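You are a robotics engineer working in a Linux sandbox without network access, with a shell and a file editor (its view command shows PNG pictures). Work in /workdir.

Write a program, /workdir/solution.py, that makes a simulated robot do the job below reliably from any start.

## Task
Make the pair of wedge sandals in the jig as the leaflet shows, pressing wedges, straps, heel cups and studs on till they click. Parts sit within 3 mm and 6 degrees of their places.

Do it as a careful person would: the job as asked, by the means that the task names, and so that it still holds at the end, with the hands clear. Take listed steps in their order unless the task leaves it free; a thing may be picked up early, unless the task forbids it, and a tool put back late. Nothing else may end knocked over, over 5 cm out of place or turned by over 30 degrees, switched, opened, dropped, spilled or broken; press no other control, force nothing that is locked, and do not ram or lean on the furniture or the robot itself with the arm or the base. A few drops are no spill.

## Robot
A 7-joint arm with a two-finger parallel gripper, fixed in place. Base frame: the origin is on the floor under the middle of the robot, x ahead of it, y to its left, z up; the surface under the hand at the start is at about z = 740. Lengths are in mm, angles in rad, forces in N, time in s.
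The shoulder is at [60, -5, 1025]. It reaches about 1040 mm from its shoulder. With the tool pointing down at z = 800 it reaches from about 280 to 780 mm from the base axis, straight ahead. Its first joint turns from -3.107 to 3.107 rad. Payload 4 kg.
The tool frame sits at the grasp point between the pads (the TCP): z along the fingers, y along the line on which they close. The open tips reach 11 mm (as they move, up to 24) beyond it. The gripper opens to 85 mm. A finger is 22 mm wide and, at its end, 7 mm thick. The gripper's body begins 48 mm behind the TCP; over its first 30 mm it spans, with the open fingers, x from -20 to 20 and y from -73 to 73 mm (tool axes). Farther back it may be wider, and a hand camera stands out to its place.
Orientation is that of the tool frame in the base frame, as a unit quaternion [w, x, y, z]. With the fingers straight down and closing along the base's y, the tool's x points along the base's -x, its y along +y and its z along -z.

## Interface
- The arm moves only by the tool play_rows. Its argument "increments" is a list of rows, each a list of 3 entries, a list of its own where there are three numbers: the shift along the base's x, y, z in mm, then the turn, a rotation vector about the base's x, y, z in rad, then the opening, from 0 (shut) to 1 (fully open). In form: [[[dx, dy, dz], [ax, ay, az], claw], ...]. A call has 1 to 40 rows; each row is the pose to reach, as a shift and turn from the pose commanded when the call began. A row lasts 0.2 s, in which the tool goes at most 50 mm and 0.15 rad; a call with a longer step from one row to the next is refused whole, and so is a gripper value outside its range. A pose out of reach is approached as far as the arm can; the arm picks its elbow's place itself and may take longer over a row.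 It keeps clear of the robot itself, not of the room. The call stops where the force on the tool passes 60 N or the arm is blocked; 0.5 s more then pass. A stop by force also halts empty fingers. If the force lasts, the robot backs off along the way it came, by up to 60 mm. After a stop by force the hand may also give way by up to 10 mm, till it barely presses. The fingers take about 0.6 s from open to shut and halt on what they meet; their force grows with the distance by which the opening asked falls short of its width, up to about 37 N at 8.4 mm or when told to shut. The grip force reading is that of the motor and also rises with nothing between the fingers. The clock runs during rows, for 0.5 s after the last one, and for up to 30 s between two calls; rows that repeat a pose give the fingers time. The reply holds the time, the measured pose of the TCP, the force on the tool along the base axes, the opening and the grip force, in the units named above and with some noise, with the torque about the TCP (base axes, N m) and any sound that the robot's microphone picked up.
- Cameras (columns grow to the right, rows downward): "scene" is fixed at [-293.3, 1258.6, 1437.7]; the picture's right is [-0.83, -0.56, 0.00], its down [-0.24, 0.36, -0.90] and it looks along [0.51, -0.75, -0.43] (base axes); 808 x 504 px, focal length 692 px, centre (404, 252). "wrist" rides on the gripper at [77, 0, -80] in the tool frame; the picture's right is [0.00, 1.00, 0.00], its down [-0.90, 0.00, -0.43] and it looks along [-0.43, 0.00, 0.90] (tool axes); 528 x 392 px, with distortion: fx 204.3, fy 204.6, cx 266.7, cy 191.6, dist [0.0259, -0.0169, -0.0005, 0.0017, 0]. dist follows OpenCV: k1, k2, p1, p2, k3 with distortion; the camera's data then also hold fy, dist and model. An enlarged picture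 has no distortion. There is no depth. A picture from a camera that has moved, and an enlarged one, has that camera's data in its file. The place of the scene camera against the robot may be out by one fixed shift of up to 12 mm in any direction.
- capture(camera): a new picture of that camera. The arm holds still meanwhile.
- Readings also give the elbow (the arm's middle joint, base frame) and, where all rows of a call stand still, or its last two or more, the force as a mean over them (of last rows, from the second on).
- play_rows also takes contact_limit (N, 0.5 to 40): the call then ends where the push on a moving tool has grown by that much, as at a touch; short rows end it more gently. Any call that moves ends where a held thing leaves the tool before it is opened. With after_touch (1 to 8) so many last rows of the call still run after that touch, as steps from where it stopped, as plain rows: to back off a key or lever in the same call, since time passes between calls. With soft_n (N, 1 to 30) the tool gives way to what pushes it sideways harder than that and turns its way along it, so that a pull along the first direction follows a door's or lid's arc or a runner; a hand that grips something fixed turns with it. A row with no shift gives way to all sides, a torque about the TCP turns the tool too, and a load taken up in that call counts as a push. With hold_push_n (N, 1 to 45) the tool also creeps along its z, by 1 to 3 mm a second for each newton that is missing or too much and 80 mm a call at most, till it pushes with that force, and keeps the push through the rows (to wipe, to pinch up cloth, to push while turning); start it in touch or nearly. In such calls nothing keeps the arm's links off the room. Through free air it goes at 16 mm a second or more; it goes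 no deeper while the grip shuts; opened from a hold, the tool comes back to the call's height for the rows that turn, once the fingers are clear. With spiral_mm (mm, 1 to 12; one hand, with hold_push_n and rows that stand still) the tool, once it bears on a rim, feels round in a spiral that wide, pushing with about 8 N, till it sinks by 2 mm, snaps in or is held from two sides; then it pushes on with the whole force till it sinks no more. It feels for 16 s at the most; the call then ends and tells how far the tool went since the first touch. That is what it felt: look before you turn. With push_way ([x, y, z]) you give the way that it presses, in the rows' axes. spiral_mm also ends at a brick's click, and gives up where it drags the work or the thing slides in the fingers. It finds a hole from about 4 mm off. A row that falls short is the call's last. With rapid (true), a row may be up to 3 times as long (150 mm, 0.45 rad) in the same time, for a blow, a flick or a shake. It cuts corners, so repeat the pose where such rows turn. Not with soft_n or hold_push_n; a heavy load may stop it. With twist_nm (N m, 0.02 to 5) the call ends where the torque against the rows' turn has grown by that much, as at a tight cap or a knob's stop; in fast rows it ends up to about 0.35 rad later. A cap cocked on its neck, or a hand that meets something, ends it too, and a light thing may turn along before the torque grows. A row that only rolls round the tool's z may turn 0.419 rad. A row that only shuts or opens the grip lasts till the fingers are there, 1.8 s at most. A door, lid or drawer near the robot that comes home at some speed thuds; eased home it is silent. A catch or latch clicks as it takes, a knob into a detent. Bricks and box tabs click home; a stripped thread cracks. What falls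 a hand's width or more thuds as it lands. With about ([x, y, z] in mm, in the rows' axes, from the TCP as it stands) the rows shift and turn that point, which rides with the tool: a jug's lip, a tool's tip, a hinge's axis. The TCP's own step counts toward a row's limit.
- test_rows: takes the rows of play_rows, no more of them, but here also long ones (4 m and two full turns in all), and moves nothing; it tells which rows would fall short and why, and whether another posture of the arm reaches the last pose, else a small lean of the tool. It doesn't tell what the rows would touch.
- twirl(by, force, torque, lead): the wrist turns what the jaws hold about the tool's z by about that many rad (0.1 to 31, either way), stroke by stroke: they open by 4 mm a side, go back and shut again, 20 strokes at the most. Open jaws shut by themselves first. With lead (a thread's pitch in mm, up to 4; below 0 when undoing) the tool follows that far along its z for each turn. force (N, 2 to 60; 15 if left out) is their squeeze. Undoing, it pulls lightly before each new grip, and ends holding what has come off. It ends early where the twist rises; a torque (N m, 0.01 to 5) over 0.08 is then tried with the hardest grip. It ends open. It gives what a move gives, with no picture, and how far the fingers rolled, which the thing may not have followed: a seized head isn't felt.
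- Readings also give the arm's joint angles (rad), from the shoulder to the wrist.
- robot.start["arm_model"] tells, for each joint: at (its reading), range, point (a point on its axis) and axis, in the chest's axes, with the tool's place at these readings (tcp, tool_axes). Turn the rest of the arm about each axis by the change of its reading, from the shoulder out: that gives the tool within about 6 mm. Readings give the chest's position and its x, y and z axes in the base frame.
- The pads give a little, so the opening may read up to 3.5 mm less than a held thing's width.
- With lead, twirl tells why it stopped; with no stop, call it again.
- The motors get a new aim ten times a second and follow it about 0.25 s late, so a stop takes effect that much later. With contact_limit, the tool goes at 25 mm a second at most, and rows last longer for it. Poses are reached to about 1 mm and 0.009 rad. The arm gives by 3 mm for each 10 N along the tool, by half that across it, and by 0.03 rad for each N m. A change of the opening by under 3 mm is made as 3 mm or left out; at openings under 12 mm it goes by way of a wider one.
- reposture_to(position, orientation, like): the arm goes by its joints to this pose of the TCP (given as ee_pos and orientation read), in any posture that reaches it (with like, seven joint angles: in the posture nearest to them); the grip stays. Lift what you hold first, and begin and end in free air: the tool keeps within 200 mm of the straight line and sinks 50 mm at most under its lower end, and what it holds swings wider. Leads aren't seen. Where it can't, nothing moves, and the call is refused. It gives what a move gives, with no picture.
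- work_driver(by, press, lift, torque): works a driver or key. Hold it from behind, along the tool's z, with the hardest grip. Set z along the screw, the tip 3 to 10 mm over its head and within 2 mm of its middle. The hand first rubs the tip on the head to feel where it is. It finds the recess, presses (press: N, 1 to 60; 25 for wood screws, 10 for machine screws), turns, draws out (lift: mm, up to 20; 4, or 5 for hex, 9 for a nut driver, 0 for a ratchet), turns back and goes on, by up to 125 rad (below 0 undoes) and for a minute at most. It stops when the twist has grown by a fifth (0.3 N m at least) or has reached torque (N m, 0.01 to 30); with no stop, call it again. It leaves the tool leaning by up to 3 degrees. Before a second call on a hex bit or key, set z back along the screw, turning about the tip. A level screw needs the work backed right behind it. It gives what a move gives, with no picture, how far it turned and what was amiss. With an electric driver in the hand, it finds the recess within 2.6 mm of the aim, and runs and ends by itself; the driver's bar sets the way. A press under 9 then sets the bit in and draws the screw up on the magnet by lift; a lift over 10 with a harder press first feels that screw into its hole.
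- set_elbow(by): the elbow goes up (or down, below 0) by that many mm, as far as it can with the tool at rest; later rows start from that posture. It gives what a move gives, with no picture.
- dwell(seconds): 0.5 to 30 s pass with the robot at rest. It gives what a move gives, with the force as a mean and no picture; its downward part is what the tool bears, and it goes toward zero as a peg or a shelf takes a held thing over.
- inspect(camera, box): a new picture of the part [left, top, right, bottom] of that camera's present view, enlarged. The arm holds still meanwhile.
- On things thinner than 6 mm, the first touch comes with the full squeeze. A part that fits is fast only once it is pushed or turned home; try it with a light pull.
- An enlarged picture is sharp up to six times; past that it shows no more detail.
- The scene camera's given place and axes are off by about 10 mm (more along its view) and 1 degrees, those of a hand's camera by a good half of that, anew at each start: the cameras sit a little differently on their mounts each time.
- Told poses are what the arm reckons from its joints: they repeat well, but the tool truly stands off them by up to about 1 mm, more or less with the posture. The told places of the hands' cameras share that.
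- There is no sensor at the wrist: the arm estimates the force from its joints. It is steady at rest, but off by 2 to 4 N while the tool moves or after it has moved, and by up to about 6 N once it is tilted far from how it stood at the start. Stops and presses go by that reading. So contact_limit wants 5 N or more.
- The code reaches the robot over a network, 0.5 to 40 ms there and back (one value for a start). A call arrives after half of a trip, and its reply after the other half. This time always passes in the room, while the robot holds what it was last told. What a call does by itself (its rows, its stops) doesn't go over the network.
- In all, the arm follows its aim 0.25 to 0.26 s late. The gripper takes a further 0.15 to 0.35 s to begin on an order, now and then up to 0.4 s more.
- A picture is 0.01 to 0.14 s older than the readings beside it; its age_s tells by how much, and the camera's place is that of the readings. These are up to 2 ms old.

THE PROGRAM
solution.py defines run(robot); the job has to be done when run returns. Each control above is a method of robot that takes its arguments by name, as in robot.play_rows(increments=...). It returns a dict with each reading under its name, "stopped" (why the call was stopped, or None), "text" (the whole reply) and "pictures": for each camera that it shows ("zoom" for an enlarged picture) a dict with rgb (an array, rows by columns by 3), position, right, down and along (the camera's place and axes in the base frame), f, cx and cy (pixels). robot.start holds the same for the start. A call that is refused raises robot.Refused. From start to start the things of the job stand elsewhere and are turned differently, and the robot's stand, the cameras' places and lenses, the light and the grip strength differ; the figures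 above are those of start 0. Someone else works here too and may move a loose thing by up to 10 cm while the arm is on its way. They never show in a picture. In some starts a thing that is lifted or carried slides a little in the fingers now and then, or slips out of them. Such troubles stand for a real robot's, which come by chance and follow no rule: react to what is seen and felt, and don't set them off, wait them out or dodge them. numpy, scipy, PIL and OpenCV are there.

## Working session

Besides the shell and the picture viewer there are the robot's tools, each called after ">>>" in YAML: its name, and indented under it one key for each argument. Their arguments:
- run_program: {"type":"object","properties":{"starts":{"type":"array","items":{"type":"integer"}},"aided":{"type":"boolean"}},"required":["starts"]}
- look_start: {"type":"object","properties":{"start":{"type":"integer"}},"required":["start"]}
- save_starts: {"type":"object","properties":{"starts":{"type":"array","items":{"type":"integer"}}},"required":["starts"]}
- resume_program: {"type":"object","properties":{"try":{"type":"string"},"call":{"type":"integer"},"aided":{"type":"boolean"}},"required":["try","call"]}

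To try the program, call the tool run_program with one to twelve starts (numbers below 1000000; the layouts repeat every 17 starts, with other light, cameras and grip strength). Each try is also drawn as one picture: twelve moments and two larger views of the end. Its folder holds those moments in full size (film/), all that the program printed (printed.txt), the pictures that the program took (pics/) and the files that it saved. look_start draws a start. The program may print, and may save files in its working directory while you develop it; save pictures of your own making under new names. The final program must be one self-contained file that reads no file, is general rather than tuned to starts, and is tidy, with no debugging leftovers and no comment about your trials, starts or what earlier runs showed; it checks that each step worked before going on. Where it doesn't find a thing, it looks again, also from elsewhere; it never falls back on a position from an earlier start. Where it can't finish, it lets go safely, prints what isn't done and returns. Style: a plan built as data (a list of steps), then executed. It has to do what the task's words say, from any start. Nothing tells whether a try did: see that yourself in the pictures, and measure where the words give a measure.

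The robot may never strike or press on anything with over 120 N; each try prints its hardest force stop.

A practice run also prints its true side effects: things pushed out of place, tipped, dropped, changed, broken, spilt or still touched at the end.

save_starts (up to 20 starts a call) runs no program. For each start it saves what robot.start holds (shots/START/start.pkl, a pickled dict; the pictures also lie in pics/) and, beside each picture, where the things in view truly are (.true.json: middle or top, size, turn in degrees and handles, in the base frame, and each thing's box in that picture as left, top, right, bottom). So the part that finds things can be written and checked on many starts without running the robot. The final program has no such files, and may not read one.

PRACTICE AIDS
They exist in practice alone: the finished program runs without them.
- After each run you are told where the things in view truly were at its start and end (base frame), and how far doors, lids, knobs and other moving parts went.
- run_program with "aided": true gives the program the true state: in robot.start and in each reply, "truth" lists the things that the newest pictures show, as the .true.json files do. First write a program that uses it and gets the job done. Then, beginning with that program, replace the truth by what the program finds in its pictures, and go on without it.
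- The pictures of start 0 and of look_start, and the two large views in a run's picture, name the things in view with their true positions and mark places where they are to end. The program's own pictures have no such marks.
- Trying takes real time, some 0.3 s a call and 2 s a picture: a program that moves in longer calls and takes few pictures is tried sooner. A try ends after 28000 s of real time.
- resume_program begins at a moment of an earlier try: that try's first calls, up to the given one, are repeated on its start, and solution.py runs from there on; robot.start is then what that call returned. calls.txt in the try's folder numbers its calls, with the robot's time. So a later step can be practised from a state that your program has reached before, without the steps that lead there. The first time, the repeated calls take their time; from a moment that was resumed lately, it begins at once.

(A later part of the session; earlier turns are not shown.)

```bash
cd /workdir && cat src/f_arm.py src/g_planner.py
```

```text
# ----------------------------------------------------------------------------------- arm

DOWN = turn(x=np.pi)
SHOULDER = np.array([60.0, 0.0, 1025.0])
UPPER_ARM, FOREARM, HAND = 420.8, 314.3, 309.5
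JOINT_RANGES = (-2.6, -0.1, -1, 0.25, -1.9, 0.22, -2.7), (2.6, 2.1, 1, 2.47, 1.9, 1.92, 2.7)
WIDEST = 85.0
CLEAR_FIELD = unit([-0.14, 0, 1])
ROW_LENGTH, ROW_TURN, ROWS_A_CALL = 47.0, 0.14, 21
FINGER = loft([level(rectangle(-x, x, inner, outer), -back) for back, x, inner, outer in (
    (0, 11, 0, 7), (12, 11, 0, 8), (37, 11, 0, 19), (39, 20, 1, 25), (52, 20, 1, 31), (66, 20, 0, 31))])
PALM = prism(rectangle(-20, 20, -62, 62), -85, -52)
BODY = joined([PALM, prism(circle(47), -360, -72),
               prism(rectangle(45, 95, -20, 20), -100, -62), prism(rectangle(-57, -35, -25, 25), -110, -66)])
FINGER_POINTS = np.vstack([FINGER.edges[:, 0], thinned(cloud(FINGER), 7),
                           thinned(cloud(prism(rectangle(-11, 11, 0, 7), -9, 0)), 3)])
BODY_POINTS = np.vstack([BODY.edges[:, 0], thinned(cloud(BODY), 18)])


class Trouble(Exception):
    """Something did not go as planned; the step has to be taken up anew."""


class Missing(Trouble):
    """A part is nowhere to be found."""


class FellShort(Trouble):
    """The arm could not get to a pose."""


def fingertip(width):
    """How far the fingertips reach beyond the TCP."""
    return np.sqrt(57.15 ** 2 - (np.clip(width, 0, WIDEST) / 2 - 5) ** 2) - 32.6


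def fingers(points, width):
    """Points of one finger, given from the middle of its tip's inner edge, for both fingers."""
    one = points + np.stack([0 * width, width / 2, fingertip(width)], -1)[..., None, :]
    return np.concatenate([one, one * [-1, -1, 1]], -2)


def hand_points(*widths):
    """Points of the gripper with its fingers at each of these openings."""
    return np.vstack([BODY_POINTS] + [fingers(FINGER_POINTS, width) for width in widths])


def azimuth(point):
    return np.arctan2(point[1] - SHOULDER[1], point[0] - SHOULDER[0])


def posture(tool):
    """The joint angles for tool poses, with the elbow straight up."""
    wrist = tool[..., :3, 3] - HAND * tool[..., :3, 2] - SHOULDER
    span = np.linalg.norm(wrist, axis=-1)
    bend = np.clip((span ** 2 - UPPER_ARM ** 2 - FOREARM ** 2) / (2 * UPPER_ARM * FOREARM), -1, 1)
    q1, q4 = np.arctan2(wrist[..., 1], wrist[..., 0]), np.arccos(bend)
    q2 = np.arccos(wrist[..., 2] / span) - np.arctan2(FOREARM * np.sin(q4), UPPER_ARM + FOREARM * bend)
    forearm = Rotation.from_euler("ZY", np.stack([q1, q2 + q4], -1).reshape(-1, 2))
    m = forearm.inv().as_matrix().reshape(*q1.shape, 3, 3) @ tool[..., :3, :3]
    q5, q6 = -np.arctan2(m[..., 1, 2], m[..., 0, 2]), np.arccos(np.clip(m[..., 2, 2], -1, 1))
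    return np.stack([q1, q2, 0 * q1, q4, q5, q6, np.arctan2(m[..., 2, 1], m[..., 2, 0])], -1)


def tool_pose(q):
    upper = shift(*SHOULDER) @ turn(z=q[0]) @ turn(y=q[1]) @ shift(z=UPPER_ARM)
    lower = upper @ turn(y=q[3]) @ shift(z=FOREARM)
    return lower @ turn(z=-q[4]) @ turn(y=q[5]) @ turn(z=np.pi - q[6]) @ shift(z=HAND)


def reachable(tool):
    """Whether the arm gets there well within its joints' ranges and with its wrist bent."""
    q = posture(tool)
    return ((q > JOINT_RANGES[0]) & (q < JOINT_RANGES[1])).all(-1)


def first_reachable(poses):
    return next((pose for pose in poses if reachable(pose)), poses[-1])


def in_rows(path, length=ROW_LENGTH):
    """Poses along a path, after its first, that are one row apart."""
    steps = [max(way / length, angle / ROW_TURN, 1e-6) for way, angle in map(difference, path, path[1:])]
    run, path = np.cumsum([0] + steps), np.array(path)
    at = np.linspace(0, run[-1], int(np.ceil(run[-1])) + 1)[1:]
    turns = Slerp(run, Rotation.from_matrix(path[:, :3, :3]))(at).as_matrix()
    places = np.transpose([np.interp(at, run, path[:, k, 3]) for k in range(3)])
    return list(map(frame, turns, places))


class Arm:
    """Moves the arm and works its camera. load: the thing held, with its pose in the tool's frame."""

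    def __init__(self, robot):
        self.robot, self.opening, self.sounds = robot, WIDEST, Counter()
        self.load, self.held_width = None, np.inf
        self.read(robot.start)
        self.aim = self.tool
        self.lens = picture = robot.start["pictures"]["wrist"]
        axes = Rotation.from_matrix(np.transpose([picture[k] for k in ("right", "down", "along")]))
        self.mount = inverse(self.tool) @ frame(axes.as_matrix(), picture["position"])
        self.blue = table_tint(picture["rgb"])

    def read(self, reply):
        self.tool = frame(Rotation.from_quat(np.roll(reply["orientation"], -1)).as_matrix(), reply["ee_pos"])
        self.joints, self.width = np.array(reply["joint angles"]), reply["grip_width"]
        self.force, self.squeeze = np.array(reply["force"]), reply["grip_force"]
        self.sounds.update({word: str(reply.get("heard")).count(word) for word in ("snap", "pop")})
        return reply

    @property
    def holding(self):
        return self.load is not None and self.squeeze > 2 and self.width > max(self.held_width - 4, 2)

    @property
    def clicked(self):
        return self.sounds["snap"] > self.sounds["pop"]

    def play(self, poses, **options):
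        """Plays the poses as rows, in as many calls as it takes. Tells why they stopped early, if they did.

        Rows count from the pose last commanded; `aim` keeps track of that.
        """
        for first in range(0, len(poses), ROWS_A_CALL):
            batch = poses[first:first + ROWS_A_CALL]
            rows = [[(pose[:3, 3] - self.aim[:3, 3]).tolist(),
                     rotation_vector(pose @ inverse(self.aim)).tolist(),
                     float(self.opening / WIDEST)] for pose in batch]
            reply = self.read(self.robot.play_rows(increments=rows, **options))
            stopped, short = reply["stopped"], any("out of reach" in key for key in reply)
            self.aim = batch[-1].copy()
            if stopped or "hold_push_n" in options:
                self.aim[2, 3] = self.tool[2, 3]
            self.aim = between(self.aim, self.tool, 0.2 if close(self.aim, self.tool, 2, 0.015) else 1)
            if stopped:
                self.held_width = np.inf if "left the tool" in stopped else self.held_width
                return stopped
            if short:
                raise FellShort("the arm fell short")

    def move(self, poses):
        """Follows the poses; where the arm falls short, it raises its elbow and goes on."""
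        try:
            stopped = self.play(poses)
        except FellShort:
            self.read(self.robot.set_elbow(by=200))
            nearest = np.argmin([np.dot(difference(pose, self.tool), [1, 300]) for pose in poses[:-1]])
            stopped = self.play(in_rows([self.aim] + poses[nearest + 1:]) + poses[-1:])
        if stopped:
            raise Trouble(stopped)

    def line(self, goal, length=ROW_LENGTH):
        self.move(in_rows([self.aim, goal], length) + [goal])

    def lower(self, goal, creep):
        """Goes down to the goal, slowly for the last mm, till it touches. Tells whether it did."""
        near = [shift(z=creep) @ goal] if self.aim[2, 3] > goal[2, 3] + creep + 1 else []
        rows = (in_rows([self.aim] + near, 5) if near else []) + in_rows((near or [self.aim]) + [goal], 1.2)
        return bool(self.play(rows, contact_limit=6))

    def push(self, force, **options):
        """Bears straight down with this force for a moment. Tells how far the tool sank."""
        height = self.tool[2, 3]
        self.play([self.aim] * 5, hold_push_n=float(force), push_way=[0, 0, -1], **options)
        return height - self.tool[2, 3]

    def grip(self, opening):
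        self.opening = np.clip(opening, 0, WIDEST)
        self.play([self.aim])

    def take(self, thing, opening):
        """Shuts the fingers to this opening on a thing."""
        self.grip(opening)
        self.load, self.held_width = Thing(thing.kind, inverse(self.tool) @ thing.pose), self.width

    def unwind(self, goal):
        """Goes to a pose in free air by the joints, to take up the usual posture there."""
        quaternion = np.roll(Rotation.from_matrix(goal[:3, :3]).as_quat(), 1)
        self.read(self.robot.reposture_to(position=goal[:3, 3].tolist(), orientation=quaternion.tolist(),
                                          like=posture(goal).tolist()))
        self.aim = self.tool

    def course(self, goal, terrain):
        """The best way over the terrain to above the goal, and by how much it is raised at each step.

        It swings as the joints would, but draws in towards the shoulder where that saves height
        or reach, and straightens where that keeps a part in the hand away from the table's edge.
        """
        start, end = posture(self.tool), posture(goal)
        roll = self.joints[6] + self.joints[4] - start[4]
        start[6] = roll + wrap(start[6] - roll)
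        share = np.linspace(0, 1, 3 + int(abs(end - start).max() / 0.04))[:, None]
        swing = np.array([tool_pose(q) for q in start + share * (end - start)])
        places = swing[:, :3, 3]
        inward = unit((SHOULDER - places) * [1, 1, 0]) * np.minimum(5 * share * (1 - share), 1)
        chord = places[0] + share * (places[-1] - places[0])
        points, options = hand_points(self.width, self.opening), []
        if self.load:
            points = np.vstack([points, apply(self.load.pose, thinned(self.load.kind.points, 8))])
        for pull in np.array([0, 0.15, 0.3]) * difference(self.tool, goal)[0]:
            for straightness in (0, 0.5, 1, 1.4) if self.load else (0,):
                path = swing.copy()
                path[:, :3, 3] += pull * inward + straightness * (chord - places) * [1, 1, 0]
                lift = terrain.lift(placed(path, points))
                path[:, 2, 3] += lift
                brink = np.mean((200 - terrain.inland(path[:, :3, 3])).clip(0) ** 2) / 100 if self.load else 0
                price = lift.max() + 0.7 * pull + 5 * straightness + brink + 500 * np.mean(~reachable(path))
                options.append((price, list(path), lift))
        return min(options, key=lambda option: option[0])[1:]

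    def travel(self, goal, terrain):
        """Rises clear of the terrain, crosses it and comes down on the goal; more gently when loaded."""
        path, lift = self.course(goal, terrain)
        pace = np.clip(self.load.kind.radius, 14, 26) if self.load else ROW_LENGTH
        rise = in_rows([self.aim, path[0]], pace) + path[:1] if lift[0] > 3 else []
        fall = path[-1:] + in_rows([path[-1], goal], pace) if lift[-1] > 3 else []
        across = in_rows([path[0] if rise else self.aim, *path[1:-1], path[-1] if fall else goal], pace)
        self.move(rise + across + fall + [goal])

    def visit(self, viewpoint, terrain):
        """Travels to a viewpoint, or as near as the arm gets."""
        with suppress(FellShort):
            self.travel(viewpoint, terrain)

    def viewpoint(self, target, distance, lean=0.0, lean_to=0.0, spin=0.0):
        """The tool pose that has the target amid the camera's clear field.

        lean_to, where the fingers lean to, and spin, where the camera is, count from straight outward.
        """
        rotation = turn(z=azimuth(target) + lean_to) @ turn(y=-lean) @ turn(z=spin - lean_to) @ DOWN
        return shift(*target - apply(rotation, self.mount[:3, 3] + distance * CLEAR_FIELD)) @ rotation

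    def view(self, points=None):
        """An enlarged picture that just holds the points, or all that the camera sees."""
        camera, size = self.tool @ self.mount, np.array(self.lens["rgb"].shape[1::-1])
        low, high = np.zeros(2), size
        if points is not None:
            local = apply(inverse(camera), points)
            rays = local[:, :2] / np.maximum(local[:, 2:], 10)
            pixels = np.clip(rays * self.lens["f"] + [self.lens["cx"], self.lens["cy"]], 0, size)
            extent = size * max((np.ptp(pixels, axis=0) / size).max(), 1 / 6)
            low = np.clip((pixels.min(0) + pixels.max(0) - extent) / 2, 0, size - extent)
            high = low + extent
        reply = self.robot.inspect(camera="wrist", box=[int(round(v)) for v in (*low, *high)])
        hand = fingers(FINGER.triangles.reshape(-1, 3), self.width).reshape(-1, 3, 3)
        hand = apply(self.tool, np.vstack([hand, PALM.triangles]))
        view = View(reply["pictures"]["zoom"], camera, hand, self.blue)
        self.blue = view.blue
        return view

# ------------------------------------------------------------------------------- planner

LEANS = np.radians([0, 13, -13, 26, -26, 38, -38, 45, -45, 52, -52])
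MOST_LEAN = np.radians(60)
YAWS = np.arange(12) * np.pi / 6
SWIVELS = np.linspace(-0.3, 0.3, 21)
PAD, TIP_GAP, SIDE_GAP, DROP, HOP, SHOVE = 11.0, 0.6, 5.0, 8.0, 6.0, 30.0


class Grasp(NamedTuple):
    """The tool's pose in a thing's frame, with the thing's width between the pads.

    gap: the room between each open finger and the thing.
    run_up: how far the fingers come and go along their own length, instead of straight down and up.
    """
    pose: np.ndarray
    width: float
    price: float
    to_seat: bool
    gap: float = SIDE_GAP
    run_up: float = 0.0

    @property
    def opening(self):
        return np.clip(self.width + 2 * self.gap, 13, WIDEST)

    @property
    def start(self):
        return self.pose @ shift(z=-self.run_up)


def grasps_on(kind, pose, floor, slant=0.5):
    """All ways to take a thing that lies at this pose, with the fingertips off the floor.

    slant: how steeply the line may rise on which the fingers close.
    """
    found, points = [], apply(pose, kind.points[::1 + len(kind.points) // 15000])
    for pinch in kind.pinches:
        point, y = apply(pose, pinch.point), pose[:3, :3] @ unit(pinch.axis)
        if abs(y[2]) > slant:
            continue
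        near = points[abs((points - point) @ y) < pinch.reach] - point
        across = near[np.linalg.norm(np.cross(near, y), axis=1) < 4] @ y
        room = point[2] - floor - TIP_GAP - abs(y[2]) * (np.ptp(across) / 2 + SIDE_GAP + 7)
        for lean in LEANS:
            z = apply(turn(*y * lean), unit(y * y[2] - UP))
            x = np.cross(y, z) * (-1 if np.cross(y, z)[2] > 0 else 1)
            side = np.clip((room + pinch.depth * z[2]) / max(-x[2], 1e-6), min(pinch.depth, PAD), PAD)
            share = min(1, room / -(pinch.depth * z[2] + side * x[2]))
            if share < 0.25:
                continue
            tips = share * (pinch.depth * z + side * x) - PAD * x if lean else share * pinch.depth * z
            held = near[(abs((near - tips) @ x) < PAD) & ((near - tips) @ z < 0)] - tips
            if len(held) < 10 or np.ptp(held @ y) > WIDEST - 5:
                continue
            ways = np.outer(np.cos(SWIVELS), y) + np.outer(np.sin(SWIVELS), x)
            narrowest = ways[np.argmin(np.ptp(held @ ways.T, axis=0) + 6 * abs(SWIVELS))]
            closing = narrowest if np.ptp(across) < 8 else y
            held = held @ closing
            position = point + tips + closing * (held.min() + held.max()) / 2 - z * fingertip(np.ptp(held))
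            found += [Grasp(inverse(pose) @ frame(np.c_[np.cross(way, z), way, z], position), np.ptp(held),
                            pinch.price + 6 * (1 - share), pinch.to_seat) for way in (closing, -closing)]
    return found


def awkward(kind, pose, grasps):
    """Variants of the grasps for a thing that lies aslant or hemmed in."""
    def slides_on(grasp):
        itself = Terrain([Thing(kind, DOWN @ inverse(grasp.pose))], -1000.0)
        return itself.clearance(apply(DOWN, hand_points(grasp.opening)), 1) > 0

    def off_centre(grasp, by):
        tool = pose @ grasp.pose
        return grasp._replace(pose=inverse(pose) @ shift(*by * unit(np.cross(tool[:3, 1], UP))) @ tool)

    narrow = [grasp._replace(gap=2.5, price=grasp.price + 4) for grasp in grasps if grasp.width > 8]
    steep = [grasp._replace(price=grasp.price + 4) for grasp in narrow if (pose @ grasp.pose)[2, 2] < -0.95]
    sliding = [grasp._replace(run_up=35.0, price=grasp.price + 4) for grasp in grasps if slides_on(grasp)]
    return narrow + sliding + [off_centre(grasp, by) for grasp in steep for by in (-8, -4, 4, 8)]


def prices(kind, grasps, poses, terrain):
    """The price of each grasp on a thing at each of the poses, which are all tilted alike."""
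    held = np.array([grasp.pose for grasp in grasps])
    tools = np.array(poses)[:, None] @ held
    opened = fingers(FINGER_POINTS, np.array([grasp.opening for grasp in grasps]))
    shut = fingers(FINGER_POINTS, np.array([grasp.width for grasp in grasps]))
    itself = Terrain([Thing(kind, poses[0])], terrain.floor)
    starts = poses[0] @ [grasp.start for grasp in grasps]
    fine = (tools[..., 2, 2] < -np.cos(MOST_LEAN)) & reachable(tools) & reachable(shift(z=70) @ tools)
    fine &= itself.clearance(placed(starts, opened), 1) > 0
    fine &= itself.clearance(placed(starts, BODY_POINTS), 1) > 4
    result = np.full(fine.shape, np.inf)
    for row, tool, chosen in zip(result, tools, fine):
        if chosen.any():
            tool = tool[chosen]
            tips, body = placed(tool, np.hstack([opened[chosen], shut[chosen]])), placed(tool, BODY_POINTS)
            q, lean = posture(tool), np.arccos(-tool[:, 2, 2].clip(-1, 1))
            crowding = (3 * (terrain.clearance(tips, 4) < 0) + (terrain.clearance(tips, 8) < 0)
                        + (terrain.clearance(body, 22) < 15))
            strain = 0.1 * abs(q[:, 6]) + 2 * (q[:, 5] < 0.3) + 2 * (q[:, 5] > 1.75) + 2 * (q[:, 3] < 0.45)
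            clear = (terrain.clearance(tips, 1) > 0) & (terrain.clearance(body, 8) > 5)
            row[chosen] = np.where(clear, crowding + strain + 2 * lean ** 2, np.inf)
    return result


def hemming(points, way, terrain):
    """How hemmed in a thing's points would be after a shove this way; endless if something stops them."""
    steps = points + np.linspace(0, SHOVE, 4)[:, None, None] * way
    stuck = (terrain.clearance(steps[..., None, :], 1) < -2).mean(1)
    walls = -terrain.clearance(level(steps[-1, :, :2], points[:, 2].min())[:, None], 22)
    brink = max(100 - terrain.inland(steps[-1].mean(0)), 0)
    return np.inf if stuck.max() > stuck[0] + 0.02 else np.sqrt(walls.clip(0)).mean() + brink / 20


def shoves(thing, terrain):
    """Ways to push a thing along with the shut fingers: a price, and the tool's first and last pose."""
    points = apply(thing.pose, thinned(thing.kind.points, 1 + thing.kind.radius / 25))
    itself, tips = Terrain([thing], terrain.floor), fingers(FINGER_POINTS, np.float64(0))
    hands = [turn(z=to) @ turn(y=lean) @ turn(z=yaw) @ DOWN @ shift(z=-fingertip(0))
             for lean in (0, 0.4, 0.8) for to in YAWS[::3 if lean else 12] for yaw in YAWS[::3]]
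    hands = np.array([shift(z=-apply(hand, tips)[:, 2].min()) @ hand for hand in hands])
    for axes in (turn(z=bearing) for bearing in np.arange(24) * np.pi / 12):
        way, local = axes[:3, 0], apply(inverse(axes), points - thing.centre * [1, 1, 0])
        price = hemming(points, way, terrain)
        for aside, rise, back in product(np.linspace(-0.84, 0.84, 7), (2.5, 13), (10, 15, 21)):
            y, z = aside * abs(local[:, 1]).max(), local[:, 2].min() + rise
            lane = local[(abs(local[:, 1] - y) < 5) & (local[:, 2] > z + 2)]
            if len(lane) and price < np.inf:
                starts = shift(*thing.centre[:2]) @ axes @ shift(lane[:, 0].min() - back, y, z) @ hands
                stroke = shift(*(back - 7 + SHOVE) * way)
                starts = starts[itself.clearance(placed(starts, tips), 1) > 0]
                for step in (np.eye(4), between(np.eye(4), stroke, 0.5), stroke):
                    starts = starts[terrain.clearance(placed(step @ starts, tips), 1) > 0]
                    starts = starts[terrain.clearance(placed(step @ starts, BODY_POINTS), 8) > 5]
                    starts = starts[reachable(step @ starts)] if len(starts) else starts
                effort = abs(y) / 200 + (rise + back) / 50
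                yield from ((price + effort + start[2, 2], start, stroke @ start) for start in starts)


class Move(NamedTuple):
    """One carry of a part: to its seat, or to a resting place for a new grip. price: of the whole way."""
    price: float
    grasp: Grasp = None
    goal: np.ndarray = None
    seats: bool = False


NO_MOVE = Move(np.inf)


class Route:
    """The cheapest ways to get a sort of part to one of some like seats, by way of free spots."""

    def __init__(self, kind, seats, spots, terrain):
        self.kind, self.seats, self.spots, self.terrain, self.known = kind, seats, spots, terrain, {}
        self.rests = [self.around(align(down, -UP) @ symmetry) for down in kind.downs if spots
                      for symmetry in (kind.symmetries if abs(down[2]) < 0.5 else [np.eye(4)])]
        self.rest_grasps = [grasps_on(kind, poses[0], terrain.floor) for poses in self.rests]

    def around(self, rotation):
        """The part tilted like this, on each spot and facing each way."""
        return [self.kind.standing(turn(z=yaw) @ rotation, spot) for spot in self.spots for yaw in YAWS]

    def placing(self, grasps, poses, gap):
        return prices(self.kind, grasps, shift(z=gap) @ poses, self.terrain)

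    def taking(self, grasps, poses, terrain):
        """Those grasps that can take the part from any of the poses, and their prices at each."""
        if not grasps:
            return [], None
        price = prices(self.kind, grasps, poses, terrain) + [grasp.price for grasp in grasps]
        useful = np.isfinite(price).any(0)
        return [grasp for grasp, use in zip(grasps, useful) if use], price[:, useful]

    def onward(self, grasps, hops, slack=0.0):
        """The price from each grasp on: for each of the seats, then for each resting pose."""
        lean = np.arccos([np.clip(-grasp.pose[2, 2], -1, 1) for grasp in grasps])
        allowed = [grasp.to_seat for grasp in grasps] & (lean < self.kind.seat_lean + 0.1 * (slack > 0))
        seating = self.placing(grasps, self.seats, min(slack, 2)) + 12 * lean ** 2
        resting = [self.placing(grasps, poses, slack) + HOP + self.remaining(n, hops - 1)[:, None]
                   for n, poses in enumerate(self.rests) if hops]
        return np.vstack([np.where(allowed, seating, np.inf)] + resting)

    def remaining(self, n, hops):
        """The price of the way on from each resting pose of one sort."""
        if (n, hops) not in self.known:
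            grasps, price = self.taking(self.rest_grasps[n], self.rests[n], self.terrain)
            self.known[n, hops] = ((price + self.onward(grasps, hops).min(0)).min(1) if grasps
                                   else np.full(len(self.rests[n]), np.inf))
        return self.known[n, hops]

    def choice(self, grasps, goals, total, origin):
        """The best move by a table of prices; a goal far from the part's present pose costs more."""
        total = total + [[apart(origin, goal)] for goal in goals[:len(total)]]
        row, n = np.unravel_index(np.argmin(total), total.shape)
        return Move(total[row, n], grasps[n], goals[row], any(goals[row] is seat for seat in self.seats))

    def cheapest(self, grasps, price, origin, slack):
        best, goals = NO_MOVE, sum(self.rests, self.seats)
        for hops in range(3):
            if best.price - price.min() > hops * HOP:
                move = self.choice(grasps, goals, price + self.onward(grasps, hops, slack), origin)
                best = move if move.price < best.price else best
        return best

    def tumble(self, grasps, price, origin):
        """A move that leaves the part as near to a proper rest as a grip allows, to tip over into it."""
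        proper = np.vstack([apply(symmetry, self.kind.downs) for symmetry in self.kind.symmetries])
        for down in sorted([*proper, *directions(300)], key=lambda down: -max(proper @ down)):
            goals = self.around(align(down, -UP))
            total = price + 10 * HOP + self.placing(grasps, goals, DROP) if goals else np.inf
            if np.isfinite(total).any():
                return self.choice(grasps, goals, total, origin)
        return NO_MOVE

    def from_pose(self, pose, floor, terrain, tool, spurned=()):
        """The first move for a part that lies somewhere; if need be, one that ends with a small drop.

        spurned: poses of the tool at which a grip has failed.
        """
        def bias(goal):
            return apart(tool, goal) + 4 * sum(close(goal, failed, 6, 0.2) for failed in spurned)

        def offers():
            own = grasps_on(self.kind, pose, floor)
            yield 0, own
            yield 0, sum(self.rest_grasps, own)
            if self.kind.solid:
                own = own + grasps_on(self.kind, pose, terrain.floor, 0.8)
            more = sum(self.rest_grasps, own) + awkward(self.kind, pose, own)
            yield 0, more
            yield DROP, more

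        for slack, offered in offers():
            grasps, price = self.taking(offered, [pose], terrain)
            if grasps:
                price = price + [2 * slack + bias(pose @ grasp.pose) for grasp in grasps]
                move = self.cheapest(grasps, price, pose, slack)
                if move.grasp:
                    return move
        return self.tumble(grasps, price, pose) if grasps else NO_MOVE

    def from_hand(self, planned, load, tool):
        """The next move for a part in the hand; the grasp as planned stands in for one that is near it."""
        held, pose = planned._replace(pose=inverse(load.pose)), tool @ load.pose
        tries = [(planned, 0.0), (held, 2.0)][::1 if close(held.pose, planned.pose, 3, 0.12) else -1]
        for grasp, slack in tries + [(held, DROP + 2)]:
            move = self.cheapest([grasp], np.zeros(1), pose, slack)
            if move.grasp:
                return move._replace(grasp=held)
        move = self.tumble([held], np.zeros(1), pose)
        if not move.grasp:
            raise Trouble("there is nowhere to put the part")
        return move


def apart(a, b):
    """A price for the way between two poses, that keeps a plan from wavering."""
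    distance, angle = difference(a, b)
    return min(distance / 150, 1) + min(2 * angle, 1) + distance / 1000 + 0.1 * angle
```

```bash
cd /workdir && cp solution.py bak/solution_051.py && rm -rf bak/src_051 && cp -r src bak/src_051 && grep -n -E "pickle|open\(|debug|trace|truth" solution.py; df -h /workdir | tail -1
```

```text
/dev/vda        252G   18G   65G  21% /
```

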